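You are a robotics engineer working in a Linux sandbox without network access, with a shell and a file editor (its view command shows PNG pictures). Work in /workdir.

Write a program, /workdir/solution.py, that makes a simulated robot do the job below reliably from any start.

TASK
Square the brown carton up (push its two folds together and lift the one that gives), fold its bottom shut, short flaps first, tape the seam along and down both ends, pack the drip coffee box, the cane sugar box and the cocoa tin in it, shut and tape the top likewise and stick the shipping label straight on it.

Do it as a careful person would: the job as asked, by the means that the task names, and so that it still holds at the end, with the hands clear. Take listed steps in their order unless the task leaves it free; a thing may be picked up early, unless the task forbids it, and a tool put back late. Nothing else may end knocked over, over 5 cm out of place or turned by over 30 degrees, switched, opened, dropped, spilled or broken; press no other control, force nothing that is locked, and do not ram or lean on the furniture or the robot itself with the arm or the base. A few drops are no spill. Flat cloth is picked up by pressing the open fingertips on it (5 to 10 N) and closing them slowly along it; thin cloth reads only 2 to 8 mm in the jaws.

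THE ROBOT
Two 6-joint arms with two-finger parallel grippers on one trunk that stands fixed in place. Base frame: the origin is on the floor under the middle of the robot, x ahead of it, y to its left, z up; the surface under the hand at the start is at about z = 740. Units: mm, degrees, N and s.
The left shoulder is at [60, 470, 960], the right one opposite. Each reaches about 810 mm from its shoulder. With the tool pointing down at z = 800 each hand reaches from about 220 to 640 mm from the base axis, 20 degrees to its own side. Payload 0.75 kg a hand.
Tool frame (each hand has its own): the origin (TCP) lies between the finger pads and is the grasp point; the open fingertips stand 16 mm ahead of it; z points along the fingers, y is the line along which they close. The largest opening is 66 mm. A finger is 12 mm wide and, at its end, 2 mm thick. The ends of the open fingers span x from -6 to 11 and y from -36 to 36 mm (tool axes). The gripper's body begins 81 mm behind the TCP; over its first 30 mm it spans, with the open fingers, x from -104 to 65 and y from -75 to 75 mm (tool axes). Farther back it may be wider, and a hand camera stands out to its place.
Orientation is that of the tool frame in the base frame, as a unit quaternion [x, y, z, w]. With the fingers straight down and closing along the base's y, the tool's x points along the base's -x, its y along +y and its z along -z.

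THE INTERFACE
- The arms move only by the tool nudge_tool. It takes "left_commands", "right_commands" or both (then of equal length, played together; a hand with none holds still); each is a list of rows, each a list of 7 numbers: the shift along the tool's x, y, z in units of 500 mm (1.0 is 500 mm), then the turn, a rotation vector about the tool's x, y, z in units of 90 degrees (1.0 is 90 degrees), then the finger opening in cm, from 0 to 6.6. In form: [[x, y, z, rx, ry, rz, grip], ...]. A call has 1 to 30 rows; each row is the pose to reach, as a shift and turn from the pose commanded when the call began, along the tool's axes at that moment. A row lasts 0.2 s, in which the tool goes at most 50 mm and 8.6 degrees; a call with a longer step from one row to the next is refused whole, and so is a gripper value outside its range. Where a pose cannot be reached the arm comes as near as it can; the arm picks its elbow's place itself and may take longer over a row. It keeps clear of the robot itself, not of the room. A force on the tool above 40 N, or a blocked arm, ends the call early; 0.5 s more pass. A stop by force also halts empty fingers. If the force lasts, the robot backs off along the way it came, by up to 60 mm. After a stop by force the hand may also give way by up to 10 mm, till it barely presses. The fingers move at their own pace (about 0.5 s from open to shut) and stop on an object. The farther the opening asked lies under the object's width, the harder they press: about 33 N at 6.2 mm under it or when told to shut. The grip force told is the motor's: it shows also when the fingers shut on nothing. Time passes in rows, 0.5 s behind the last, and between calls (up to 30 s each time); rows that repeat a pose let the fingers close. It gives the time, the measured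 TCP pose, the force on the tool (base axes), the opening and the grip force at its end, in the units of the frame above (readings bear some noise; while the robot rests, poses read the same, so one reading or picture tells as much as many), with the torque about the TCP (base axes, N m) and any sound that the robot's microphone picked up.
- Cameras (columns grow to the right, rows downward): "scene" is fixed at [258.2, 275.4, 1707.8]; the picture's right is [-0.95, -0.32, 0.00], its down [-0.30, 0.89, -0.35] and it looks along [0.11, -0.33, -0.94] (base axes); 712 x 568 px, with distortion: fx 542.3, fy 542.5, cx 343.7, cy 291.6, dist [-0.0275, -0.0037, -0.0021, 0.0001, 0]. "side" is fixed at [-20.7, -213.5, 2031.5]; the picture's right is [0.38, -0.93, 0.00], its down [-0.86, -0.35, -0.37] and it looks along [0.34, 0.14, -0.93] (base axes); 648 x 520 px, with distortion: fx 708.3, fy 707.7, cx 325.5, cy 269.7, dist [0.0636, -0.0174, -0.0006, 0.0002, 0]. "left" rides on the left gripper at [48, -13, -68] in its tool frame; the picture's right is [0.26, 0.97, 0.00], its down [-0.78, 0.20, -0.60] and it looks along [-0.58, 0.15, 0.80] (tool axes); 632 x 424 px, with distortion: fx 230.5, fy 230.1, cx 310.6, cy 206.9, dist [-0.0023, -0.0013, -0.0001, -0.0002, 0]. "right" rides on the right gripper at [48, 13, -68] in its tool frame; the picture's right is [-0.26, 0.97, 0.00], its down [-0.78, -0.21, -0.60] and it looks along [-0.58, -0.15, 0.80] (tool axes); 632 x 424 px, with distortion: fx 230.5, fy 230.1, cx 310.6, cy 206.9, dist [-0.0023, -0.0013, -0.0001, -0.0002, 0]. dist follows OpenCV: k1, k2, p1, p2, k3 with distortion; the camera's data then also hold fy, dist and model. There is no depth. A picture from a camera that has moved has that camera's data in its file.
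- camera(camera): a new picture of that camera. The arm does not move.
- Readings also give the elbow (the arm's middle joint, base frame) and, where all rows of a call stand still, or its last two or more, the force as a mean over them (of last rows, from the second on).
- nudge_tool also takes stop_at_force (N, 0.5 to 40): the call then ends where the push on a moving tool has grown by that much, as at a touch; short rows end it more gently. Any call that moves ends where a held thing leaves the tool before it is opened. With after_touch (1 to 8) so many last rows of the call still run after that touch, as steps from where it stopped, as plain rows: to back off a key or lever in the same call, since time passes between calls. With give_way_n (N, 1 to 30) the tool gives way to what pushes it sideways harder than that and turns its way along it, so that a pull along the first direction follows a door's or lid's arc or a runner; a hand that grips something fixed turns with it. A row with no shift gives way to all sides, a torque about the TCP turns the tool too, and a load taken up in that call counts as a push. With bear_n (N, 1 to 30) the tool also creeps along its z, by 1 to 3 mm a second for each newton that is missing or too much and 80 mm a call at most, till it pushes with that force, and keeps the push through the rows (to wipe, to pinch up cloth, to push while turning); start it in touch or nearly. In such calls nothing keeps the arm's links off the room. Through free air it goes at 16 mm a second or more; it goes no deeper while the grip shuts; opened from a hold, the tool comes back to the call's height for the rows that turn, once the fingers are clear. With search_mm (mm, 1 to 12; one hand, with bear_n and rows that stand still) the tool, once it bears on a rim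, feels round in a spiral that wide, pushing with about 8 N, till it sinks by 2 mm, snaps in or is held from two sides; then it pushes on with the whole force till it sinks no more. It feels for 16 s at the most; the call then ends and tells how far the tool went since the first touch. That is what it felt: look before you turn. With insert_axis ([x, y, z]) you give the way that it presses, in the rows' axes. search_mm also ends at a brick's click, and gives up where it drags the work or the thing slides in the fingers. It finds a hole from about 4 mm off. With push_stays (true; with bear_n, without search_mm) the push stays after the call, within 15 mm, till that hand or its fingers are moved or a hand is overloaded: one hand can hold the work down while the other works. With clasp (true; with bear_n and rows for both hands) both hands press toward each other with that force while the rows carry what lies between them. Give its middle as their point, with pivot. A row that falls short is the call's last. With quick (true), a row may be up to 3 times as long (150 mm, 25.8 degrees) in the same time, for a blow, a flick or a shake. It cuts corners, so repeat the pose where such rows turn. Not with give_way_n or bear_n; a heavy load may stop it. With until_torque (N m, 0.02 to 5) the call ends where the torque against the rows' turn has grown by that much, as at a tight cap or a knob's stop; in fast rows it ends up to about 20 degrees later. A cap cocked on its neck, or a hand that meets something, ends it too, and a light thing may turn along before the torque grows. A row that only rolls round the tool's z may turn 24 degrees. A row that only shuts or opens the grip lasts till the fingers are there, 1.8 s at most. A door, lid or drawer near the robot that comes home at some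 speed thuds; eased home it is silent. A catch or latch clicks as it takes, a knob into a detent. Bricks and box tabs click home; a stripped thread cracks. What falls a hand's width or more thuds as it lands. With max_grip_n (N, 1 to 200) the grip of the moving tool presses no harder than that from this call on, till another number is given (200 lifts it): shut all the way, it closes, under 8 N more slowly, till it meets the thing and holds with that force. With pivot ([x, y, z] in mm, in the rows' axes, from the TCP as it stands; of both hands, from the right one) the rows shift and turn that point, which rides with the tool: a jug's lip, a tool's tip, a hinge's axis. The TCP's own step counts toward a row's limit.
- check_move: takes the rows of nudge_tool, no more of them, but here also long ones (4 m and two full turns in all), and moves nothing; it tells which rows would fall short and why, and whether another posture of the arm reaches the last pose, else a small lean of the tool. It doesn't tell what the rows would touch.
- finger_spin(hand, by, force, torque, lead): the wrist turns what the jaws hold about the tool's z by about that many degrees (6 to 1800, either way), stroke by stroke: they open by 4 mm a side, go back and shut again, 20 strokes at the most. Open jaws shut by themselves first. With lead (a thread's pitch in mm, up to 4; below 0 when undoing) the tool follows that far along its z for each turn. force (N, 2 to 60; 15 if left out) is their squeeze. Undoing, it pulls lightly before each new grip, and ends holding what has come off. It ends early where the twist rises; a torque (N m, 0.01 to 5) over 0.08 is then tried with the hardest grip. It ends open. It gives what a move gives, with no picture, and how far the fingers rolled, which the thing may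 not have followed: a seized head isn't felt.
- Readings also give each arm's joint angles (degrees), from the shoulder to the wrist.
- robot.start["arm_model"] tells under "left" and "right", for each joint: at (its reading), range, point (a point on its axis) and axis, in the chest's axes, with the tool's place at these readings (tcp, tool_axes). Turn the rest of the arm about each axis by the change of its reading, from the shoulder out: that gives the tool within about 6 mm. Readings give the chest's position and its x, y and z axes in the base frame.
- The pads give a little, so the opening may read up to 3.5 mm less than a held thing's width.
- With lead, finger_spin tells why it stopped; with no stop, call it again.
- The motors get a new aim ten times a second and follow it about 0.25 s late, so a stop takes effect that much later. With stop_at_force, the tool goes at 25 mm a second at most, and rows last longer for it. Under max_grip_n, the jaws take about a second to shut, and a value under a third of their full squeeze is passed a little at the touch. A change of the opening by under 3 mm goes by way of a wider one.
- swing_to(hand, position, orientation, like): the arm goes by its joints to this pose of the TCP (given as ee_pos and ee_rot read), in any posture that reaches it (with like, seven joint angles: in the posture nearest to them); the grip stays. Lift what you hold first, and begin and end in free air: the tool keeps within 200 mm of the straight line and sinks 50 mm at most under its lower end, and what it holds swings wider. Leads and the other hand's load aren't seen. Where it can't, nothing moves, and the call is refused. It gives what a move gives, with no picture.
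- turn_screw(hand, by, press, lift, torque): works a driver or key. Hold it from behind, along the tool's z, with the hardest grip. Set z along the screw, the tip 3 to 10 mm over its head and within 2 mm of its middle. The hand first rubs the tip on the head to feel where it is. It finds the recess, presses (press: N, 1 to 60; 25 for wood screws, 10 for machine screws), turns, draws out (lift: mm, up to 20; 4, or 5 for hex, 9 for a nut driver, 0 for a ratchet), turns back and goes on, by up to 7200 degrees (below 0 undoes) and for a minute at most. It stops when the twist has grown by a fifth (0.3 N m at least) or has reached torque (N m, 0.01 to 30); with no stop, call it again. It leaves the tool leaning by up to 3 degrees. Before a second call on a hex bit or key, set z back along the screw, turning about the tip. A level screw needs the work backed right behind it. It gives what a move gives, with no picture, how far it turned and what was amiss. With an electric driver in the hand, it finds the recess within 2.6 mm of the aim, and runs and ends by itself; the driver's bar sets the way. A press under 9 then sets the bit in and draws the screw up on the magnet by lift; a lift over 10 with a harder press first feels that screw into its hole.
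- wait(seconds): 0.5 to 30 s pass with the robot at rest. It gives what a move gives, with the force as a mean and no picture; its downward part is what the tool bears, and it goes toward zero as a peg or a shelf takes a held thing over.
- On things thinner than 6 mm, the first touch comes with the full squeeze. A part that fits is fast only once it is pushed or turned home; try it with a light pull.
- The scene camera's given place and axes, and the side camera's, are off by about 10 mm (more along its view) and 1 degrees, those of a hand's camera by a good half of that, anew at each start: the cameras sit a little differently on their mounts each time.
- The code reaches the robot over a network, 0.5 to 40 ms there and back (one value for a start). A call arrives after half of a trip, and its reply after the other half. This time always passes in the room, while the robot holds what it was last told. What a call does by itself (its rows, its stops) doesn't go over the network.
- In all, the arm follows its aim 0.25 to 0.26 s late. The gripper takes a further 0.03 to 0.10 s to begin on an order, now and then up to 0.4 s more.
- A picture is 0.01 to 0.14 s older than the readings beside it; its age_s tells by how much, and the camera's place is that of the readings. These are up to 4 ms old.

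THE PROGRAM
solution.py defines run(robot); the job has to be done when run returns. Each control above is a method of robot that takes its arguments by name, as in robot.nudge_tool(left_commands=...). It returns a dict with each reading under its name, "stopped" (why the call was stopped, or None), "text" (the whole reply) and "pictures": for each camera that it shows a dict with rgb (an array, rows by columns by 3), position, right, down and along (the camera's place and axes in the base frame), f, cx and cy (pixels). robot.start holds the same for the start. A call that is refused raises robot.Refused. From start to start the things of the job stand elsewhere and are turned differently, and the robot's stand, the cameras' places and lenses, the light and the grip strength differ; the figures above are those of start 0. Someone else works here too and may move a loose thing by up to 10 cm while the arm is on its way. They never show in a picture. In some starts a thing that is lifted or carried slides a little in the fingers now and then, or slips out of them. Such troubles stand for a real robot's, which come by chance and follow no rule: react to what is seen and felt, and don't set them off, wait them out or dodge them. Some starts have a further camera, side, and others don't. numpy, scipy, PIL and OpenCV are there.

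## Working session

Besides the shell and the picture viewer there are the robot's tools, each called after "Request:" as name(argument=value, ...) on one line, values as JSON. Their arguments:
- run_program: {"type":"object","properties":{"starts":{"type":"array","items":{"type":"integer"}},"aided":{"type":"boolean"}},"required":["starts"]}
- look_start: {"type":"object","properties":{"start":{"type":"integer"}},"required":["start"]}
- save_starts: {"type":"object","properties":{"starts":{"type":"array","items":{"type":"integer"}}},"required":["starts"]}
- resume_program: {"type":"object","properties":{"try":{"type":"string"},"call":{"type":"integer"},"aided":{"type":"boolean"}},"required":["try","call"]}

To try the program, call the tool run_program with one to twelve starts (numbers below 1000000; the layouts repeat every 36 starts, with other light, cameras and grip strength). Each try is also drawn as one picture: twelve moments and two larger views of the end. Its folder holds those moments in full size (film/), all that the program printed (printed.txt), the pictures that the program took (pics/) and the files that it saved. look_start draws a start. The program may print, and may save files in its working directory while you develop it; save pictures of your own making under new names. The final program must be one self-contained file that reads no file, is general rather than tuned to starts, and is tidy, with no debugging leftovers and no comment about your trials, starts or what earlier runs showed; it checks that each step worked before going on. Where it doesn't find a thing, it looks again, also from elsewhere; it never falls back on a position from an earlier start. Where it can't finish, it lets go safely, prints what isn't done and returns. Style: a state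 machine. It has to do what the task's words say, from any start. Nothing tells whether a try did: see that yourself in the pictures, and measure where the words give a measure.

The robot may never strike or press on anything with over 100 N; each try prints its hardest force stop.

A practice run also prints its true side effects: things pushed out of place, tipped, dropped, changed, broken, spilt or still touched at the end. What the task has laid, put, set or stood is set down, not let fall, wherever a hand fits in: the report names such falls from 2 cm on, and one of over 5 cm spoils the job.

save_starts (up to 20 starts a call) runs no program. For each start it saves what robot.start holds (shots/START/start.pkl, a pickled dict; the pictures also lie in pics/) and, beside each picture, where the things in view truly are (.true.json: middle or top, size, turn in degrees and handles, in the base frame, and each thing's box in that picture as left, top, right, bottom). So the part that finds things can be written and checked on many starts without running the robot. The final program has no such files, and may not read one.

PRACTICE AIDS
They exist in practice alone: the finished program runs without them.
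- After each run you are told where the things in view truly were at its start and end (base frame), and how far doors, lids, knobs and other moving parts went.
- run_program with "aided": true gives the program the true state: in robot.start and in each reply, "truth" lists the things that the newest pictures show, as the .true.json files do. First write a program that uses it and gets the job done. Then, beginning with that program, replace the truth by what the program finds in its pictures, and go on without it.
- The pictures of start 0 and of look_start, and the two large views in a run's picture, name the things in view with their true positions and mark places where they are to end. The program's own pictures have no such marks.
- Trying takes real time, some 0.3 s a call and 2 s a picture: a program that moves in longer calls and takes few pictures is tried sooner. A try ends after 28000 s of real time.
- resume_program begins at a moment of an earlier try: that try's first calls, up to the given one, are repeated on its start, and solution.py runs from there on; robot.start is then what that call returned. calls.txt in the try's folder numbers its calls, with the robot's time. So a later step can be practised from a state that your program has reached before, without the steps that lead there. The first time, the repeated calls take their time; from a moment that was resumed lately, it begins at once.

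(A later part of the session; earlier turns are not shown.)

```bash
cd /workdir && cat src/a_math.py src/b_arm.py
```

```text
"""Set up a carton, tape its bottom, pack it, tape its top and label it.

The program has four layers: geometry, the arms (Arm, Hands), vision (Picture, fit, Eyes) and the job
itself, a state machine (Job). Units are mm, degrees, N and s; places are in the base frame.
"""
import itertools
import math
import re
from collections import Counter, namedtuple

import cv2
import numpy as np
from scipy.spatial.transform import Rotation

X, Y, Z = np.eye(3)
NONE = np.zeros(3)
LEVEL = X + Y
TABLE = 740.0


class Setback(Exception):
    """A step did not go as it should."""


# ---------------------------------------------------------------------------------------------- geometry

def vec(*values):
    return np.array(values, float)


def norm(v):
    return float(np.linalg.norm(v))


def unit(v):
    return v / norm(v)


def wrap(angle, period=360):
    return (angle + period / 2) % period - period / 2


def cos_sin(angle):
    return math.cos(math.radians(angle)), math.sin(math.radians(angle))


def toward(heading):
    return vec(*cos_sin(heading), 0)


def heading_of(v):
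    return math.degrees(math.atan2(v[1], v[0]))


def turn(vector):
    """The rotation matrix of a rotation vector."""
    return cv2.Rodrigues(np.radians(vector))[0]


def turn_of(R):
    """The rotation vector of a rotation matrix."""
    if np.trace(R) < -0.9:
        return Rotation.from_matrix(R).as_rotvec(degrees=True)
    sine = vec(R[2, 1] - R[1, 2], R[0, 2] - R[2, 0], R[1, 0] - R[0, 1]) / 2
    return sine * math.degrees(math.atan2(norm(sine), (np.trace(R) - 1) / 2)) / max(norm(sine), 1e-12)


def slerp(A, B, t):
    return A @ turn(turn_of(A.T @ B) * t)


def ramp(x, *knots):
    """The value at x of the broken line through the knots (x, value)."""
    return float(np.interp(x, *zip(*knots)))


def between(keys, parts):
    """The keys after the first, with evenly spaced ones put in; parts(change) tells how many."""
    out = []
    for a, b in itertools.pairwise(np.array(keys, float)):
        n = max(1, math.ceil(parts(b - a)))
        out += [a + (b - a) * k / n for k in range(1, n + 1)]
    return out


class Frame:
    """A place and a heading; u runs along the heading, v to its left."""

    def __init__(self, x, y, heading, z=0.0):
        self.origin, self.heading = vec(x, y, z), heading
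        self.u, self.v = toward(heading), toward(heading + 90)

    def at(self, u=0.0, v=0.0, z=0.0):
        return self.origin + u * self.u + v * self.v + z * Z

    def place(self, points):
        return self.origin + points @ np.array([self.u, self.v, Z])


class Block(Frame):
    """An upright box on the table: something to keep clear of."""

    def __init__(self, x, y, heading, length, width, top=TABLE):
        super().__init__(x, y, heading)
        self.half, self.top = vec(length, width) / 2, top

    def beside(self, points):
        """The signed distance of points from the footprint."""
        d = abs((points - self.origin) @ np.column_stack([self.u, self.v])) - self.half
        return np.linalg.norm(np.maximum(d, 0), axis=-1) + np.minimum(d.max(-1), 0)

    def clearance(self, points):
        return np.maximum(self.beside(points), points[..., 2] - self.top).min()

    def samples(self):
        steps = np.linspace(-1, 1, 5)
        return self.place(np.array([(i * self.half[0], j * self.half[1], 0) for i in steps for j in steps]))

    def gap(self, other):
        return min(self.beside(other.samples()).min(), other.beside(self.samples()).min())


# -------------------------------------------------------------------------------------------------- arms

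OPEN = 66.0
TIP, LOWER_EDGE, UPPER_EDGE = vec(4, 0, 16), vec(9, 0, 16), vec(-1, 0, 16)   # of the fingertips, in tool axes
UPPER_ARM, ELBOW_OFFSET, FOREARM, HAND_LENGTH = math.hypot(300, 60), math.degrees(math.atan2(60, 300)), 300.0, 199.8
TOOL_AHEAD = np.column_stack([-Z, Y, X])
LOWEST, HIGHEST = vec(-175, -104, 2, -175, -105, -175), vec(175, 70, 178, 175, 126, 175)
REST, HIGH = vec(5, -25, 100, 0, 50, 0), vec(25, -12, 88)
TRUNK = Block(-105, 0, 0, 600, 2000, 845)

# The soft joints: sag for each mm of lever of elbow, wrist, hand and camera; the share of it that the motors
# do not read; friction at no load and for each degree of sag; give for each N mm.
SAG = np.array([[0, 0, 0, 0], [.19, .64, .16, .43], [0, .57, .05, .38],
                [0, 0, .92, 0], [0, 0, .55, -.16], [0, 0, 0, 0]]) / 300
UNREAD_SAG = vec(0, .1, .25, 0, .15, 0)
FRICTION, LOAD_FRICTION = vec(.34, .13, .36, .22, .18, .42), vec(0, .51, .36, 0, 0, 0)
GIVE = vec(.76, .32, .29, .92, .51, 2.0) / 1000

# Outermost points of the hand in tool axes: rail, cameras, wrist.
HAND_BODY = np.array([(0, 75, -90), (0, -75, -90), (0, 40, -81), (0, -40, -81), (-104, 0, -100), (-55, 0, -90),
                      (65, 20, -80), (65, -20, -80), (0, 0, -200)], float)
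FINGER = np.vstack([vec(*tip) + np.outer(range(0, 76, 15), edge)   # an outer edge on either side of a finger
                    for tip, edge in (((7, 2, 16), (.22, .42, -1)), ((-2, 2, 16), (-.36, .15, -1)))])


class Pose(namedtuple("Pose", "p R grip push")):
    """Where the TCP is to be, the finger opening, and the force that the hand is to exert there."""

    def shifted(self, shift):
        return self._replace(p=self.p + shift)

    def opened(self, grip):
        return self._replace(grip=grip)

    def pushing(self, push):
        return self._replace(push=push)

    def blend(self, other, t):
        return Pose(self.p + (other.p - self.p) * t, slerp(self.R, other.R, t), other.grip,
                    self.push + (other.push - self.push) * t)

    def steps_to(self, other, mm, degrees):
        return max(norm(other.p - self.p) / mm, norm(turn_of(self.R.T @ other.R)) / degrees,
                   norm(other.push - self.push) / 4)

    def row_to(self, other):
        """The row of nudge_tool that leads to another pose."""
        row = [*(self.R.T @ (other.p - self.p) / 500), *(turn_of(self.R.T @ other.R) / 90), other.grip / 10]
        return [float(value) for value in row]

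    def outline(self):
        """Points of the hand's body, then points along the fingers."""
        finger = FINGER + self.grip / 2 * Y
        return self.p + np.vstack([HAND_BODY, finger, finger * (1, -1, 1)]) @ self.R.T


def pitched(heading, pitch, roll=0.0):
    """The tool's axes when it points along a heading and down by pitch; at roll 0 the fingers close level."""
    return turn(heading * Z) @ turn(pitch * Y) @ turn(roll * X) @ TOOL_AHEAD


ArmState = namedtuple("ArmState", "q sense goal order")


class Arm:
    """One arm's kinematics and softness, and the state that it was last sent to."""

    def __init__(self, name, sign):
        self.name, self.sign = name, sign
        self.shoulder = vec(60, -470 * sign, 960)
        self.zero = np.zeros(6)      # true joint angles less the read ones
        self.mount = np.zeros(6)     # shift and turn of the camera on its mount
        self.sense = np.zeros(6)     # which way each joint last moved
        self.tip = TIP               # the point in tool axes at which the hand pushes
        self.load = None             # place in tool axes and weight of a held thing
        self.holding = None          # the name of a held thing
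        self.q = self.goal = self.order = None

    @property
    def state(self):
        return ArmState(self.q, self.sense, self.goal, self.order)

    @state.setter
    def state(self, state):
        self.q, self.sense, self.goal, self.order = state

    def pose(self, point, pitch, heading=None, roll=0.0, grip=OPEN, push=NONE, tip=TIP):
        """The pose that puts tip at point; without a heading the tool lies in the arm's own plane."""
        p = point
        for _ in range(3 if heading is None else 1):
            R = pitched(heading_of(p - self.shoulder) if heading is None else heading, pitch, roll)
            p = point - R @ tip
        return Pose(p, R, grip, push)

    def chain(self, q):
        """The TCP, the tool's axes, and each joint's axis and a point on it."""
        s = self.sign
        A = turn(s * q[0] * Z)
        across = A[:, 1]
        elbow = self.shoulder + A @ turn(q[1] * Y) @ vec(60, 0, 300)
        A = A @ turn((q[1] + q[2] - 90) * Y)
        forearm = A[:, 0]
        wrist = elbow + FOREARM * forearm
        A = A @ turn(s * q[3] * X)
        bend = A[:, 1]
        A = A @ turn(q[4] * Y) @ turn(s * q[5] * X)
        axes = np.array([s * Z, across, across, s * forearm, bend, s * A[:, 0]])
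        points = np.array([self.shoulder, self.shoulder, elbow, wrist, wrist, wrist])
        return wrist + HAND_LENGTH * A[:, 0], A @ TOOL_AHEAD, axes, points

    def pose_at(self, q, grip=OPEN):
        return Pose(*self.chain(q)[:2], grip, NONE)

    def spare_reach(self, pose):
        return UPPER_ARM + FOREARM - norm(pose.p - HAND_LENGTH * pose.R[:, 2] - self.shoulder)

    def postures(self, pose):
        """The joint angles that give a pose: the wrist bent one way and the other."""
        w = pose.p - HAND_LENGTH * pose.R[:, 2] - self.shoulder
        d = norm(w)
        if not 60 < d < UPPER_ARM + FOREARM - 1:
            return []
        pan = heading_of(w)
        lift = (90 - ELBOW_OFFSET - math.degrees(math.asin(w[2] / d))
                - math.degrees(math.acos((UPPER_ARM ** 2 + d * d - FOREARM ** 2) / (2 * UPPER_ARM * d))))
        elbow = 180 + ELBOW_OFFSET - math.degrees(
            math.acos((UPPER_ARM ** 2 + FOREARM ** 2 - d * d) / (2 * UPPER_ARM * FOREARM)))
        M = (turn(pan * Z) @ turn((lift + elbow - 90) * Y)).T @ pose.R @ TOOL_AHEAD.T
        twist, bend, roll = np.degrees([math.atan2(M[1, 0], -M[2, 0]), math.acos(min(1, max(-1, M[0, 0]))),
                                        math.atan2(M[0, 1], M[0, 2])])
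        s = self.sign
        return [vec(s * pan, lift, elbow, s * twist, bend, s * roll),
                vec(s * pan, lift, elbow, s * wrap(twist + 180), -bend, s * wrap(roll + 180))]

    def posture_near(self, pose, q):
        options = [q + wrap(option - q) for option in self.postures(pose)]
        if not options:
            raise Setback(f"a place is out of the {self.name} arm's reach")
        new = min(options, key=lambda option: abs(option - q).sum())
        twist = new[3] - q[3]
        if abs(new[4] * cos_sin(twist)[1]) < 0.3 and abs(new[4]) < 4:   # a straight wrist need not twist
            new[3:] = q[3], new[4] * cos_sin(twist)[0], q[5] + wrap(new[5] + twist - q[5])
        return new

    def sag(self, q):
        p, R, axes, points = self.chain(q)
        masses = np.array([points[2], points[3], p, p + 100 * R[:, 0]])
        levers = np.einsum("jk,jmk->jm", axes, np.cross(masses[None] - points[:, None], -Z))
        levers[:, 3] -= levers[:, 2]
        return (levers * SAG).sum(1)

    def true_angles(self, read):
        return read + self.zero + UNREAD_SAG * self.sag(read)

    def aim(self, q, push=NONE):
        """The joint angles to ask for so that the arm comes to rest at q and exerts the push."""
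        p, R, axes, points = self.chain(q)
        moments = np.cross(p + R @ self.tip - points, push)
        if self.load is not None:
            moments += np.cross(p + R @ self.load[0] - points, self.load[1] * Z)
        sag = self.sag(q)
        friction = (FRICTION + LOAD_FRICTION * abs(sag)) * self.sense
        return q - self.zero - (1 + UNREAD_SAG) * sag + friction + GIVE * (axes * moments).sum(1)

    def advance(self, pose):
        """Take a pose as the next goal; returns the pose to order for it."""
        q = self.posture_near(pose, self.q)
        self.sense = np.clip(self.sense + (q - self.q) / 0.08, -1, 1)
        self.q, self.goal = q, pose
        return self.pose_at(self.aim(q, pose.push), pose.grip)

    def room(self, path, q, blocks):
        """How far (in degrees, or 2 mm) a path begun in posture q keeps from all limits and from the blocks."""
        poses = path[:1]
        for a, b in itertools.pairwise(path):
            n = math.ceil(a.steps_to(b.pushing(a.push), 40, 8))
            poses += [a.blend(b, k / n) for k in range(1, n + 1)]
        reach = min(map(self.spare_reach, poses))
        if reach < 2:
            return reach - 100
        points = np.array([pose.outline() for pose in poses])
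        over_table = points[:, :len(HAND_BODY), 2].min() - TABLE - 2
        room = min(reach, over_table, *(block.clearance(points) for block in [TRUNK, *blocks])) / 2
        for pose in poses:
            new = self.posture_near(pose, q)
            to_limit = min((new - self.zero - LOWEST).min(), (HIGHEST - new + self.zero).min()) - 3
            room, q = min(room, to_limit - 10 * (to_limit < -2), 45 - abs(new - q).max()), new
        return room


Plan = namedtuple("Plan", "merit room path q")


class Hands:
    """Moves both arms, making up for their softness, and keeps the latest readings."""

    def __init__(self, robot):
        self.robot, self.reading = robot, dict(robot.start)
        self.arms = self.left, self.right = Arm("left", -1), Arm("right", 1)
        self.blocks = {}
        self.sounds = []
        for arm in self.arms:
            self.resync(arm)
            arm.goal = arm.pose_at(arm.q)

    def note(self, reply):
        self.reading.update(reply)
        self.sounds += [word.strip() for line in re.findall("heard: (.*)", reply["text"]) for word in line.split(",")]
        return reply

    def other(self, arm):
        return self.right if arm is self.left else self.left

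    def angles(self, arm):
        return np.delete(vec(*self.reading[arm.name + "_joint angles"]), 2)

    def gap(self, arm):
        return self.reading[arm.name + "_finger_gap"]

    def corrected(self, arm, p, R):
        """A pose on the hand as the motors read it, put where the calibrated arm has it."""
        angles = self.angles(arm)
        read, true = arm.pose_at(angles), arm.pose_at(arm.true_angles(angles))
        change = true.R @ read.R.T
        return true.p + change @ (p - read.p), change @ R

    def where(self, arm):
        R = Rotation.from_quat(self.reading[arm.name + "_ee_rot"]).as_matrix()
        return Pose(*self.corrected(arm, vec(*self.reading[arm.name + "_ee_pos"]), R), self.gap(arm), NONE)

    def tip(self, arm):
        pose = self.where(arm)
        return pose.p + pose.R @ arm.tip

    def lag(self, arm):
        """How far the hand's tip is from its goal."""
        return self.tip(arm) - arm.goal.p - arm.goal.R @ arm.tip

    def resync(self, arm):
        """After a stop the robot holds the arm where it is."""
        arm.q, arm.sense = arm.true_angles(self.angles(arm)), np.zeros(6)
        arm.order = arm.pose_at(arm.aim(arm.q))

    def wait(self, seconds):
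        self.note(self.robot.wait(seconds=seconds))

    def move(self, left=None, right=None, step=20, rows=1):
        """Go in straight lines through a pose or a list of poses for each hand, both hands keeping pace."""
        paths = {arm: [path] if isinstance(path, Pose) else path
                 for arm, path in zip(self.arms, (left, right)) if path is not None}
        goals = {arm: [arm.goal] for arm in paths}
        for k in range(max(map(len, paths.values()))):
            legs = {arm: (goals[arm][-1], path[min(k, len(path) - 1)]) for arm, path in paths.items()}
            n = max(rows, *(math.ceil(a.steps_to(b, step, 6) - 1e-6) for a, b in legs.values()))
            for arm, (a, b) in legs.items():
                goals[arm] += [a.blend(b, j / n) for j in range(1, n + 1)]
        todo = [dict(zip(goals, poses)) for poses in zip(*goals.values())][1:]
        while todo:
            todo = self.play(todo)

    @staticmethod
    def rows_for(todo):
        """The rows of one call: for each, the number of its goal and the arms' states."""
        rows = []
        for index, goals in enumerate(todo):
            if len(rows) > 24:
                break
            legs = {arm: (arm.order, arm.advance(goal)) for arm, goal in goals.items()}
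            n = max(1, *(math.ceil(a.steps_to(b, 49, 8.5)) for a, b in legs.values()))
            for j in range(1, n + 1):
                for arm, (a, b) in legs.items():
                    arm.order = a.blend(b, j / n)
                rows.append((index, {arm: arm.state for arm in legs}))
        if len(rows) > 30:
            raise Setback("an arm would have to jump")
        return rows

    def play(self, todo):
        """Send as many goals as fit in one call; returns those that are still to do."""
        start = {arm: arm.state for arm in todo[0]}
        try:
            rows = self.rows_for(todo)
        finally:
            for arm, state in start.items():
                arm.state = state
        reply = self.note(self.robot.nudge_tool(**{
            arm.name + "_commands": [arm.order.row_to(states[arm].order) for _, states in rows] for arm in start}))
        short = {name: [int(row) for row in re.findall(r"\d+", numbers)]
                 for name, numbers in re.findall(r"(\w+) hand out of reach[^:]*:([^(]*)", reply["text"])}
        stop_row = re.search(r"row (\d+)", reply["stopped"] or "")
        last = len(rows)
        if stop_row:
            last = int(stop_row[1])
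        elif short and len(start) == 2:
            last = min(min(numbers, default=last) for numbers in short.values())
        index, states = rows[last - 1]
        for arm, state in states.items():
            arm.state = state
            if last in short.get(arm.name, ()) and not arm.goal.push.any():
                self.resync(arm)
        return self.after_stop(reply["stopped"], todo[index:]) if reply["stopped"] else todo[index + 1:]

    def after_stop(self, why, rest):
        """Go on if the fingers have merely come off a flap; anything else ends the step."""
        arm = self.left if "left hand" in why else self.right
        if "left the tool" not in why or arm.holding:
            self.halt(why)
        idle = {arm: arm.goal for arm in self.arms}
        for arm in self.arms:
            self.resync(arm)
        return [{**idle, **goals} for goals in rest[:1] + rest]

    def halt(self, why):
        for arm in self.arms:
            grip = arm.goal.grip
            self.resync(arm)
            arm.goal = arm.pose_at(arm.q, grip)
        raise Setback(why)

    def move_one(self, arm, path, **pace):
        self.move(**{arm.name: path}, **pace)

    def grip(self, arm, opening, rows=4):
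        self.move_one(arm, arm.goal.opened(opening), rows=rows)

    def swing(self, arm, q, splits=2):
        """Go by the joints, in shorter legs if the robot refuses the whole."""
        arm.sense = np.sign(q - arm.q)
        angles = arm.aim(q)
        order = arm.pose_at(angles)
        try:
            reply = self.note(self.robot.swing_to(
                hand=arm.name, position=order.p.tolist(), orientation=Rotation.from_matrix(order.R).as_quat().tolist(),
                like=np.insert(angles, 2, 0).tolist()))
        except self.robot.Refused as refusal:
            if not splits:
                raise Setback(str(refusal)) from refusal
            self.swing(arm, (arm.q + q) / 2, splits - 1)
            return self.swing(arm, q, splits - 1)
        arm.q, arm.goal, arm.order = q, arm.pose_at(q, arm.goal.grip), order
        if reply["stopped"]:
            self.halt(reply["stopped"])

    def clearance(self, arm, q):
        """How far the hand in a posture is from the table, the things on it and the other hand."""
        points = arm.pose_at(q, arm.goal.grip).outline()
        other = self.other(arm).goal.outline()
        return min(points[:, 2].min() - TABLE - 60, np.linalg.norm(points[:, None] - other, axis=2).min() - 50,
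                   *(block.clearance(points) for block in [TRUNK, *self.blocks.values()]))

    def travel(self, arm, q):
        """Swing to a posture: directly if that way is clear, else over the top."""
        def spare(route):
            legs = between([arm.q, *route], lambda change: abs(change).max() / 4)
            return min(min(self.clearance(arm, w) for w in legs) - needed, 0)

        def lifted(w, pan):
            return np.r_[pan, HIGH[1:], w[3:]]

        needed = min(25, self.clearance(arm, arm.q) - 3, self.clearance(arm, q) - 3)
        middle = (arm.q + q) / 2
        routes = [[q]] if abs(q - arm.q).max() < 70 else []
        routes += [[lifted(middle, HIGH[0]), q], [lifted(arm.q, HIGH[0]), lifted(q, HIGH[0]), q],
                   [lifted(arm.q, arm.q[0]), lifted(q, q[0]), q]]
        for w in next((route for route in routes if spare(route) == 0), None) or max(routes, key=spare):
            self.swing(arm, w)

    def rest(self, arm):
        if abs(arm.q - REST).max() > 1:
            self.travel(arm, REST)

    def plan(self, arm, paths, touching=("carton",)):
        """Of the paths offered, and the postures to begin them in, the one with the most room; early ones first."""
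        blocks = [block for name, block in self.blocks.items() if name not in touching]
        best = Plan(-math.inf, -math.inf, None, None)
        for rank, path in enumerate(paths):
            if best.merit > 14 - rank / 4:
                break
            for q in arm.postures(path[0]):
                room = min(arm.room(path, q, blocks), 14)
                if (merit := room - rank / 4 - abs(q - arm.q).max() / 200) > best.merit:
                    best = Plan(merit, room, path, q)
        return best

    def enter(self, arm, paths, touching=("carton",)):
        """Choose a path and bring the hand to its beginning."""
        plan = self.plan(arm, paths, touching)
        if plan.room < -10:
            raise Setback(f"the {arm.name} arm has no room for this")
        self.travel(arm, plan.q)
        return plan.path
```

```bash
cd /workdir && cat src/f_folding.py src/g_taping.py
```

```text
# ------------------------------------------------------------------------------- handling the carton

def drag_flat(hands, start, end):
    """Drag the flat carton over the table under the right hand's fingertips."""
    arm, twist, down = hands.right, wrap(end.heading - start.heading, 180), -10 * Z
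    places = [start.origin, end.origin]
    if norm(end.origin - start.origin) < 4 * abs(twist):
        places.insert(1, (start.origin + end.origin) / 2 + start.v * np.sign(400 - start.origin[0] or 1) * 35)
    drags = [3 * unit(b - a) for a, b in itertools.pairwise(places)]

    def path(pitch):
        def on(k, height, push=NONE):
            heading = heading_of((start.origin + end.origin) / 2 - arm.shoulder) + twist * (k / len(drags) - 0.5)
            return arm.pose(places[k] + (TABLE + 10 + height) * Z, pitch, heading, 0, OPEN, push, LOWER_EDGE)

        last = len(drags)
        dragging = [on(k + j, 0, drag + down) for k, drag in enumerate(drags) for j in (0, 1)]
        return [on(0, 90), on(0, 12), on(0, 0, down), *dragging, on(last, 0, down), on(last, 12), on(last, 90)]

    arm.tip = LOWER_EDGE
    poses = hands.enter(arm, [path(pitch) for pitch in (80, 65, 50, 38, 28)])
    for leg, step in ((poses[:2], 20), (poses[2:-1], 9), (poses[-1:], 20)):
        hands.move(right=leg, step=step)


def spring_open(hands, flat, arrived):
    """Push the flat carton's two folds together and lift the right one. Returns the crease that stays on the table."""
    left, right = hands.arms
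    u = flat.u

    def at_folds(left_u, left_z, right_u, right_z, push=0):
        return (left.pose(flat.at(left_u, 0, left_z), 68, flat.heading, 0, 0, push * (u - Z / 5), LOWER_EDGE),
                right.pose(flat.at(right_u, 0, right_z), 58, flat.heading + 180, 0, 0, -push * u, LOWER_EDGE))

    left.tip = right.tip = LOWER_EDGE
    for arm, over, down in zip(hands.arms, at_folds(-194, 830, 200, 830), at_folds(-194, 752, 200, 752)):
        hands.enter(arm, [[over, down]])
    arrived()
    hands.move(*at_folds(-194, 752, 200, 752))
    hands.move(*at_folds(-194, TABLE - 6, 200, TABLE - 6), step=3)
    low, high = hands.tip(left)[2] - 3, hands.tip(right)[2] + 3
    hands.move(*at_folds(-194, low, 200, high))
    hands.move(*at_folds(-186, low, 180, high), step=6)
    near, far = ((hands.tip(arm) - flat.origin) @ u for arm in hands.arms)
    hands.move(*at_folds(near, low, far, high, 21))
    hands.move(*at_folds(near, low, far - 4, high + 24, 21), step=4)
    if (hands.tip(right) - hands.tip(left)) @ u < 335:
        raise Setback("a fingertip slipped off a fold")
    return flat.at(34, 0, low + 5.5)


def bend_over(hands, crease, heading, start):
    """With a fingertip at each fold, open the carton far past square, so that it springs back to square."""
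    left, right = hands.arms
    u, most = toward(heading), 135

    def squeeze(angle, lift, left_pitch, right_pitch, push):
        (ca, sa), (cb, sb) = cos_sin(lift), cos_sin(angle - lift)
        a, b = crease + 210 * (sa * Z - ca * u), crease + 150 * (sb * Z + cb * u)
        along, outside = unit(b - a), 1 + min(angle, 90) / 30
        return (left.pose(a - outside * along, left_pitch, heading, 0, 0, push * along, UPPER_EDGE),
                right.pose(b + outside * along, right_pitch, heading + 180, 0, 0, -push * along, UPPER_EDGE))

    left.tip = right.tip = UPPER_EDGE
    there = [squeeze(t, ramp(t, (50, 0), (most, 40)), ramp(t, (15, 68), (60, 45), (most, 15)), ramp(t, (30, 58), (most, 30)),
                     ramp(t, (10, 17), (25, 12), (45, 10), (90, 5), (most, 4))) for t in np.arange(start + 4, most + 1, 4)]
    back = [squeeze(t, ramp(t, (94, 0), (most, 40)), ramp(t, (100, 42), (most, 15)), 30, ramp(t, (90, 0), (most, 4)))
            for t in range(most - 4, 89, -4)]
    if start > 20:
        for arm, pose, side in zip(hands.arms, there[0], (-u, u)):
            outside = pose.pushing(NONE).shifted(20 * side + 4 * Z)
            hands.enter(arm, [[outside.shifted(90 * Z), outside]])
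        hands.move(*(arm.goal.shifted(-90 * Z) for arm in hands.arms))
        hands.move(*there[0], step=6)
    for first in range(0, len(there), 5):
        hands.move(*zip(*there[first:first + 5]), step=30)
    hands.wait(5)
    hands.move(*zip(*back), step=30)
    hands.move(left.goal.pushing(NONE).shifted(25 * Z - 40 * u), right.goal.pushing(NONE).shifted(50 * u), step=10)
    hands.move(left.goal.shifted(130 * Z - 30 * u), right.goal.shifted(60 * Z + 30 * u), step=30)


def clasp_path(arm, keys, roll):
    """One hand's way while the carton is carried between the open fingertips of both. A key holds the carton's
    middle (x, y, z), its heading, how far it is turned about its length, and the hand's pitch."""
    side, held = -arm.sign, []
    for *middle, heading, turned, pitch in [keys[0], *between(keys, lambda d: max(norm(d[:3]) / 20, *abs(d[3:]) / 5))]:
        inward, co = side * toward(heading), cos_sin(side * turned + roll)[0]
        R = pitched(heading_of(inward), 0, side * turned + roll) @ turn(pitch * co / max(co * co, 0.5) * Y)
        held.append(Pose(vec(*middle) - 111 * inward - R @ TIP, R, OPEN, 13 * inward))
    (first, into), (last, out) = ((pose.pushing(NONE), unit(pose.push)) for pose in (held[0], held[-1]))
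    return [first.shifted(70 * Z - 32 * into), first.shifted(-30 * into), first, *held,
            last, last.shifted(-25 * out), last.shifted(200 * Z - 35 * out)]


def clasp_and_carry(hands, options, arrived):
    """Carry the carton by its end walls. An option holds the keys and the rolls that the hands may begin with."""
    for arm in hands.arms:
        arm.tip = TIP
    plans = max(([hands.plan(arm, [clasp_path(arm, keys, roll) for roll in rolls]) for arm in hands.arms]
                 for keys, rolls in options), key=lambda pair: min(plan.merit for plan in pair))
    left, right = (hands.enter(arm, [plan.path] if plan.path else []) for arm, plan in zip(hands.arms, plans))
    arrived()
    for k in (1, 2, 3):
        hands.move(left[k], right[k], step=15)
    for first in range(4, len(left) - 3, 12):
        hands.move(left[first:min(first + 12, len(left) - 3)], right[first:min(first + 12, len(left) - 3)], step=30)
        if norm(hands.tip(hands.right) - hands.tip(hands.left)) < 185:
            raise Setback("the carton slipped from the hands")
    for k in (-3, -2, -1):
        hands.move(left[k], right[k], step=15 if k < -1 else 30)


def both_ends(hands, box, script, arrived):
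    """Let each hand work on its end of the carton. script(pose, end, flip) gives the legs of a hand's way, each with
    the time to wait after it; pose is the arm's, with its heading set; flip is the roll that the hand works at."""
    chosen = []
    for arm, end, heading in ((hands.left, -1, None), (hands.right, 1, box.heading + 168)):
        def pose(point, pitch, roll, grip, push=NONE, tip=TIP, arm=arm, heading=heading):
            return arm.pose(point, pitch, heading, roll, grip, push, tip)

        arm.tip = TIP
        scripts = [script(pose, end, flip) for flip in (0, 180)]
        paths = [[pose for leg, _ in legs for pose in leg] for legs in scripts]
        path = hands.enter(arm, paths)
        chosen.append(scripts[path is paths[1]])
    arrived()
    for (left, dwell), (right, _) in zip(*chosen):
        hands.move(left, right, step=15)
        if dwell:
            hands.wait(dwell)


def splay_flaps(hands, box, flaps, arrived):
    """Bend all four upper flaps outward; box is at the height of the short flaps' creases."""
    def script(pose, end, flip):
        def bend(out, half, pitches, leaning):
            def on(angle, off=0):
                co, si = cos_sin(angle)
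                normal = out * co + Z * si
                point = box.origin + out * (half - 56 * si) + Z * (6 + 56 * co) - normal * (4 + off)
                push = normal * np.clip(-angle / 8, 0, 3.5) * (off == 0)
                return pose(point, ramp(angle, (-55, pitches[0]), (0, pitches[1])), flip, 0, push)

            start = max(leaning, 0)
            above = on(start, 18).shifted(55 * Z)
            return [([above.shifted(20 * Z + 80 * end * box.u * (half == HALF_WIDTH)), above], 0),
                    ([on(start, 18), on(start)], 0),
                    ([on(t) for t in np.linspace(start, -55, 14)], 3),
                    ([on(-27, 3), on(-5, 12), on(-5, 12).shifted(70 * Z)], 0)]

        return (bend(-end * box.v, HALF_WIDTH, (62, 62), max(flaps[2:]))
                + bend(end * box.u, HALF_LENGTH, (58, 72), max(flaps[:2])))

    both_ends(hands, box, script, arrived)


def fold_flaps(hands, box, flaps, deepest, arrived):
    """Crease the short flaps in; then, with one finger holding a short flap down, roll the other finger over a long
    flap; then crease the long flaps. They spring back partly and hold the short ones under them."""
    start, lane = min(*flaps[:2], 0), (68 if max(flaps[2:]) < -10 else 44)

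    def script(pose, end, flip):
        out = -end * box.v

        def short(angle, off=0):
            co, si = cos_sin(angle)
            normal = end * box.u * co + Z * si
            return pose(box.at(end * (HALF_LENGTH - 48 * si), 0, 48 * co) + normal * (3 + off),
                        ramp(angle, (-30, 22), (0, 28), (90, 40), (114, 48)), flip, 40,
                        -normal * min(4, (angle - start) / 20) * (off == 0))

        def inner(u, z, roll, down=0, inward=0, v=25):
            return pose(box.at(end * u, -end * v, z), 31, flip + roll, OPEN, -down * Z - inward * out,
                        TIP + (34 if flip else -34) * Y)

        def pinch(u, inner_v, angle, radius, down, inward):
            co, si = cos_sin(angle)
            outer_v, outer_z = HALF_WIDTH - radius * si + 2 * co, 3.5 + radius * co + 2 * si
            across, up = outer_v - inner_v, (outer_z + 3) / cos_sin(31)[0]
            return pose(box.at(end * u, -end * (inner_v + outer_v) / 2, (outer_z - 3) / 2), 31,
                        flip + math.degrees(math.atan2(up, across)), min(math.hypot(across, up) - 3, OPEN),
                        -down * Z - inward * out)

        def long(angle, off=0):
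            co, si = cos_sin(angle)
            normal, radius = out * co + Z * si, ramp(angle, (30, 58), (90, 48))
            return pose(box.at(end * 25, -end * (HALF_WIDTH - radius * si), 3.5 + radius * co) + normal * (3 + off), 52,
                        flip, 0, -normal * ramp(angle, (25, 1), (60, 5.5), (90, 8)) * (off == 0))

        rolling = [inner(70, -3, roll, ramp(roll, (30, 2), (78, 3.5)), ramp(roll, (30, 0), (50, 2.8), (78, 3.6)))
                   for roll in np.linspace(21, 78, 11)]
        pinching = [pinch(*key) for key in between([(53, 25, 38, 64, 4, 3.6), (56, 22, 52, 60, 5, 3.3),
                                                    (58, 18, 66, 58, 5, 3)], lambda change: 3)]
        return [([short(start, 35).shifted(70 * Z), short(start, 35)], 0), ([short(start, 3)], 0),
                ([short(t) for t in np.linspace(start + 5, deepest, 14)], 4),
                ([short(t, 1) for t in (100, 90, 75, 60)], 0),
                ([pose(box.at(end * 140, 0, 50), 31, flip, OPEN), inner(150, 50, 10, v=lane)], 0),
                ([inner(70, 45, 10, v=lane - 2)], 0),
                ([inner(70, 20, 10, v=lane / 2 + 14), inner(70, -3, 15, 2, lane > 50)], 0),
                (rolling[:5], 0), (rolling[5:], 0), (pinching[:3], 0), (pinching[3:], 8),
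                ([inner(70, -3, 88, 2, 2)], 0), ([inner(100, 20, 85)], 0),
                ([inner(150, 55, 60), inner(150, 110, 0), long(25, 25).shifted(50 * Z)], 0), ([long(25, 18)], 0),
                ([long(t) for t in np.linspace(25, 90, 14)], 8), ([long(90, 20), long(90, 70)], 0)]

    both_ends(hands, box, script, arrived)


def hold_shut(hands, box):
    """Press both long flaps down, with one of the left hand's fingertips on each."""
    arm = hands.left
    arm.tip = TIP
    path = hands.enter(arm, [[arm.pose(box.at(-40, 0, z), 45, push=-push * Z) for z, push in ((85, 0), (35, 2), (8, 7))]])
    for pose in path:
        hands.move(left=pose, step=8)


# ------------------------------------------------------------------------------------------------ taping

GUN_GRIP = (vec(-192, 33.2, -3), pitched(0, 90, 180))   # the TCP's pose in the gun's frame
GUN_MASS_CENTRE, GUN_WEIGHT = vec(-130, 45, 0), 3.5
LOWERING = ((30, 310, 50), (10, 260, 50), (-40, 235, 55), (-70, 195, 60), (-60, 100, 65))   # a hanging gun: u, z, pitch
ROLLER = 12.0
END_WALL = OUTER_LENGTH + ROLLER
DOWN_THE_END, NEAR_EDGE = -48, -4   # heights over the top: of the strip's ends, and of the end wall's upper edge


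def with_gun(roller, axes, grip, push=NONE):
    return Pose(roller + axes @ grip[0], axes @ grip[1], 0, push)


def bear_gun(arm, grip):
    arm.tip = -grip[1].T @ grip[0]
    arm.load = grip[1].T @ (GUN_MASS_CENTRE - grip[0]), GUN_WEIGHT


def gun_lift(gun, twist, x):
    """The hand's way from where it grips the lying gun, askew by twist: it turns the gun on the table, rolls it up
    over its back edge, so that its weight does not twist it in the fingers, and lifts it."""
    grip = (GUN_GRIP[0] - 7 * Z, GUN_GRIP[1])
    across, edge = turn(90 * Z), vec(-106, 114, -29)
    pivot = vec(x, -470, GUN_HEIGHT) + across @ (edge - grip[0] * LEVEL)
    first = with_gun(gun.at(*-GUN_HANDLE[:2], GUN_HEIGHT), turn(gun.heading * Z), grip)
    path = [first._replace(R=turn(twist * Z) @ first.R)]
    for roll in np.linspace(0, 72, 13):
        axes = across @ turn(-roll * X)
        path.append(with_gun(pivot - axes @ edge + (2 + roll / 30) * Z, axes, grip))
    return path + [path[-1].shifted(vec(10, 0, 60)), Pose(vec(520, -470, 1060), pitched(0, 0), 0, NONE)]


def tip_gun_over(hands, gun):
    """Push a gun that stands on its roll over, so that it comes to lie with its hub up. The fingers rise as they
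    push, or it would only slide."""
    arm = hands.right
    arm.tip = TIP
    keys = ((70, 190), (70, 60), (45, 60), (10, 95), (-15, 108), (-50, 116), (-50, 190))
    hands.move(right=hands.enter(arm, [[arm.pose(gun.at(125, v, TABLE + z), pitch, grip=0) for v, z in keys]
                                       for pitch in (90, 75, 60, 45)], ("gun",)), step=12)


def grip_handle(hands):
    hands.grip(hands.right, 0, 5)
    if not 16 < hands.gap(hands.right) < 32:
        hands.grip(hands.right, OPEN)
        raise Setback("the gun's handle is not in the fingers")


def rehang_gun(hands, gun, home, hub_down):
    """Lift the gun by its handle's end till it hangs from the fingers, and lay it down at home with its hub up."""
    def path(roll, pitch, rounds):
        def hand(point, heading, pitch, grip=0):
            return arm.pose(point + (TABLE + 5) * Z, pitch, heading, roll, grip)

        first = gun.heading + 180 * hub_down
        last = first + wrap(home.heading - first) + 360 * rounds
        taken = gun.at(-42, 0, 0 if hub_down else 8)
        return [hand(taken + 70 * Z, first, pitch, OPEN), hand(taken, first, pitch, 50),
                hand(taken + 80 * Z, first, pitch),
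                *(hand(over.at(30, 0, 310), heading, 90) for heading in np.linspace(first, last, 4)),
                *(hand(over.at(u, 0, z), last, pitch) for u, z, pitch in LOWERING),
                hand(home.at(-42, 0, 10), last, 85), hand(home.at(-42, 0, 130), last, 85, 50)]

    arm = hands.right
    arm.tip = TIP
    over = Frame(*home.at(max(0, 420 - home.origin[0]))[:2], home.heading)   # from there it is drawn home
    poses = hands.enter(arm, [path(roll, pitch, rounds) for pitch in (90, 70, 110, 50, 130)
                              for rounds in (0, 1, -1) for roll in (0, 180)], ("gun",))
    hands.move(right=poses[1], step=12)
    grip_handle(hands)
    arm.holding = "gun"
    try:
        hands.move(right=poses[2:-1], step=15)
    finally:
        arm.holding = None
        hands.grip(arm, 50)
    hands.move(right=poses[-1])


def measure_grip(eyes, grip, spread):
    """How far the gun sits otherwise in the right hand than grip has it."""
    hands = eyes.hands
    picture = eyes.snap(hands.right)
    picture.slack = picture.slack / 4
    shape, red = held_gun(hands.where(hands.right), grip, spread), picture.mask("red")

    def likeness(x):
        expected = picture.filled(picture.silhouette(shape.hulls(x)))
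        return (expected & red).sum() / (expected | red).sum()

    guess = max((vec(slid, 0, 0, 0) for slid in range(-60, 31, 3)), key=likeness)
    if abs(guess[0]) > 24:
        raise Setback("the gun has slid in the fingers")
    sighting = fit(shape, guess, [picture])
    return sighting.x if sighting.quality > 0.15 else guess


class TapeRun:
    """One strip of tape: up the carton's +u end, along the seam and down the other end, feeling for the edges and
    listening for the tape as it comes off the roll.

    A key gives the roller's goal in the seam's plane: how far along, how high over the top, the gun's lean, and the
    push along and down. The leans are such that the pushes do not pry the fingers open."""

    def __init__(self, eyes, box, grip, bare):
        self.eyes, self.hands, self.arm, self.box, self.grip = eyes, eyes.hands, eyes.hands.right, box, grip
        self.along, self.top = -box.u, box.at(z=5.5)
        self.bare = bare          # which of the TAPE_SPOTS have no tape yet
        self.first_gap = self.hands.gap(self.arm)
        self.prying = -1          # which way the push pries the fingers open
        self.offset = NONE        # where the roller was felt to be, less where the readings have it
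        self.heard_at = -math.inf
        self.detours = [-12, 12, 0, -24, 24]
        self.aside, self.trim, self.key = 0.0, 0.0, (-END_WALL - 5, 65, 145, 0, 0)

    def held(self):
        """The grip, turned by as much as the fingers are pried open."""
        wider = max(0, self.hands.gap(self.arm) - self.first_gap - 0.1)
        pry = self.prying * (3 * wider + min(2.5, 5 * max(0, wider - 0.15)))
        return self.grip[0], turn(pry * Z) @ self.grip[1]

    def look(self):
        change = measure_grip(self.eyes, self.held(), vec(2, 2, 6, 2))
        slid = abs(change[0]) > 9
        self.grip, self.offset = shifted_grip(self.grip, change * (slid, 1, 1, 0)), self.offset * (not slid)

    def pose(self, key):
        along, height, lean, push, press = key
        co, si = cos_sin(lean)
        x, y = -self.along * co - Z * si, Z * co - self.along * si
        roller = self.top - self.offset + self.along * along + Z * height + self.box.v * (self.aside - self.trim)
        return with_gun(roller, np.column_stack([x, y, np.cross(x, y)]), self.held(), push * self.along - press * Z)

    @property
    def place(self):
        d = self.hands.tip(self.arm) + self.offset - self.top
        return vec(d @ self.along, d[2])

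    def go(self, *keys, step=10):
        """Move through keys; returns what was heard on the way."""
        before = len(self.hands.sounds)
        route = between([self.key, *keys], lambda d: max(2, norm(d[:2]) / step, abs(d[2]) / 4))
        bear_gun(self.arm, self.held())
        self.hands.move(right=[self.pose(key) for key in route], step=max(step, 24))
        self.key = keys[-1]
        bear_gun(self.arm, self.held())
        self.trim = np.clip(0.7 * self.trim + 0.3 * self.hands.lag(self.arm) @ self.box.v, -10, 10)
        if "rip" in self.hands.sounds[before:]:
            self.heard_at = self.key[0]
        return self.hands.sounds[before:]

    def felt(self, axis, value):
        """Take it that the roller is at this value of an axis; returns how far off it seemed."""
        miss = self.place[axis] - value
        if abs(miss) > 30:
            raise Setback("the roller is not where it should be")
        self.offset = self.offset - (self.along, Z)[axis] * miss
        return miss

    def settle(self, axis, key):
        for _ in range(4):
            self.go(key)
            if abs(self.felt(axis, key[axis])) < 2:
                return
        raise Setback("the roller did not find the carton")

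    def roll_to_edge(self, axis, sense, keys, expected):
        """Roll on till the surface falls away, and take the roller's place from that edge."""
        before = 0
        for key in keys:
            self.go(key)
            fell = max(0, sense * self.felt(axis, key[axis]))
            if key[1 - axis] > expected and (fell > 3.5 or fell + before > 5):
                fell += before
                break
            before = fell if fell > 1.2 else 0
        else:
            raise Setback("the roller did not find the carton's edge")
        past = math.sqrt(ROLLER ** 2 - max(0, ROLLER - fell) ** 2)
        self.felt(axis, keys[0][axis] + sense * fell)
        self.felt(1 - axis, past + (OUTER_LENGTH if axis else NEAR_EDGE))
        self.key = (*self.place, *self.key[2:])

    def on_end(self, height, away=0, push=0):
        lean = ramp(self.top[2] + height - TABLE, (50, 143), (105, 170))
        return -END_WALL - away, height, lean, push, -push / 6

    def on_top(self, along, up=0, press=5):
        return along, ROLLER + up, ramp(along, (-97, 98), (-83, 90), (-20, 90), (78, 38)), press / 10, press

    def up_the_end(self):
        self.go(self.key)
        for push in (4, 5.5):
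            self.look()
            self.go(self.on_end(30, 35), self.on_end(-5, 35), self.on_end(DOWN_THE_END, 35), step=20)
            self.go(self.on_end(DOWN_THE_END, 12))
            self.settle(0, self.on_end(DOWN_THE_END, 0, 2.5))
            self.roll_to_edge(0, 1, [self.on_end(height, 0, push) for height in range(DOWN_THE_END, 40, 8)], -24)
            self.go((-114, 24, self.key[2], 0, 0))
            if self.heard_at > -math.inf or not self.bare[:3].any():
                break
        self.blame_the_grip()
        self.go((-108, 24, 140, 0, 0))
        self.look()
        self.land(-100)
        self.heard_at = -97

    def blame_the_grip(self):
        """While the gun is level, a miss in height comes from how it sits in the fingers, and will turn with it."""
        tilt = math.degrees(self.offset[2] / norm(self.grip[0]))
        self.grip, self.offset = (self.grip[0], turn(tilt * Z) @ self.grip[1]), self.offset * LEVEL

    def land(self, along):
        """Set the roller down on the top; if it drops over the edge instead, a little farther on."""
        for up, press in ((14, 0), (7, 0), (0, 4.5)):
            self.go(self.on_top(along, up, press))
        if self.place[1] < ROLLER - 6 or self.place[0] < along - 4:
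            self.go(self.on_top(along - 8, 14, 0))
            self.offset = self.offset - 9 * self.along
            self.go(self.on_top(along, 14, 0))
        self.settle(1, self.on_top(along, 0, 4.5))

    def step_on_top(self, along):
        """Roll a little way, and hop over what may stop the roller."""
        for _ in range(3):
            self.go(self.on_top(along))
            stuck = self.place[0]
            if stuck > along - 8:
                self.felt(1, ROLLER)
                return
            self.key = self.on_top(stuck)
            self.go(self.on_top(stuck, 12, 0), self.on_top(stuck + 16, 12, 0), self.on_top(stuck + 16))
        raise Setback("the roller is stuck")

    def roll_on_top(self, goal):
        """Roll to a place. Where no tape has come off for a stretch, go back and try again a little to one side."""
        while self.key[0] < goal:
            self.step_on_top(min(goal, self.key[0] + 20))
            here = self.key[0]
            if not self.bare[3:-3][abs(TAPE_SPOTS[3:-3, 0] + here) < 30].all():
                self.heard_at = here
            if here - self.heard_at > 32 and self.detours:
                self.go(self.on_top(here, 14, 0))
                self.aside = self.detours.pop(0)
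                self.land(max(-101, self.heard_at - 20))

    def along_the_seam(self):
        """Once the tape holds the flaps, the left hand makes way and pins the carton beside the seam."""
        def pin(u, v, z, pitch, heading=self.box.heading - 58, press=0):
            return left.pose(self.box.at(u, v, z), pitch, heading, grip=0, push=-press * Z)

        left = self.hands.left
        self.roll_on_top(-20)
        self.hands.move(left=left.pose(self.box.at(-55, 0, 40), 45), step=12)
        self.hands.move(left=[pin(-70, 90, 60, 58, None), pin(-60, 90, 60, 45), pin(0, 62, 25, 32)], step=30)
        self.hands.move(left=pin(0, 62, 9, 32, press=10), step=6)
        self.roll_on_top(78)
        self.roll_to_edge(1, -1, [self.on_top(along, 0, 4.5) for along in range(84, 150, 6)], 85)

    def down_the_end(self):
        """Roll down the far end, from just under its edge, and lean the gun till its blade cuts the tape."""
        def on_wall(height, push=4, lean=24):
            return END_WALL + 7 * (push == 0), height, lean, -push, 0

        def roll(*heights):
            for height in heights:
                self.go(on_wall(height, lean=24 + 6 * (height < -30)))
                self.felt(0, END_WALL)

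        self.go(on_wall(8, 0, 38), on_wall(-4, 0))
        self.look()
        self.prying, self.heard_at = 1, -math.inf
        for first, aside in ((-5, 0), (-1, -10), (1, 20)):
            self.aside += aside
            self.go(on_wall(first, 0))
            self.settle(0, on_wall(first - 3, 3))
            for _ in range(4):
                roll(first)
                if self.place[1] > first - 3:
                    break
            roll(-12, -20, -29, -38)
            if self.heard_at > -math.inf or not self.bare[-3:].any():
                break
            self.go(on_wall(-38, 0))
        roll(DOWN_THE_END, DOWN_THE_END - 6)
        for lean in range(36, 70, 6):
            if self.go(on_wall(DOWN_THE_END - 6, lean=lean))[-1:] == ["snap"]:
                break

    def leave(self):
        """Back off the carton and fly the gun over it to the near end."""
        along, height, lean = self.key[:3]
        if abs(along) > OUTER_LENGTH:
            along = math.copysign(END_WALL + 40, along)
        self.go((along, height + 6, lean, 0, 0))
        self.go((along, 60, ramp(along, (-160, 120), (160, 70)), 0, 0), (-END_WALL - 50, 60, 120, 0, 0), step=24)
```

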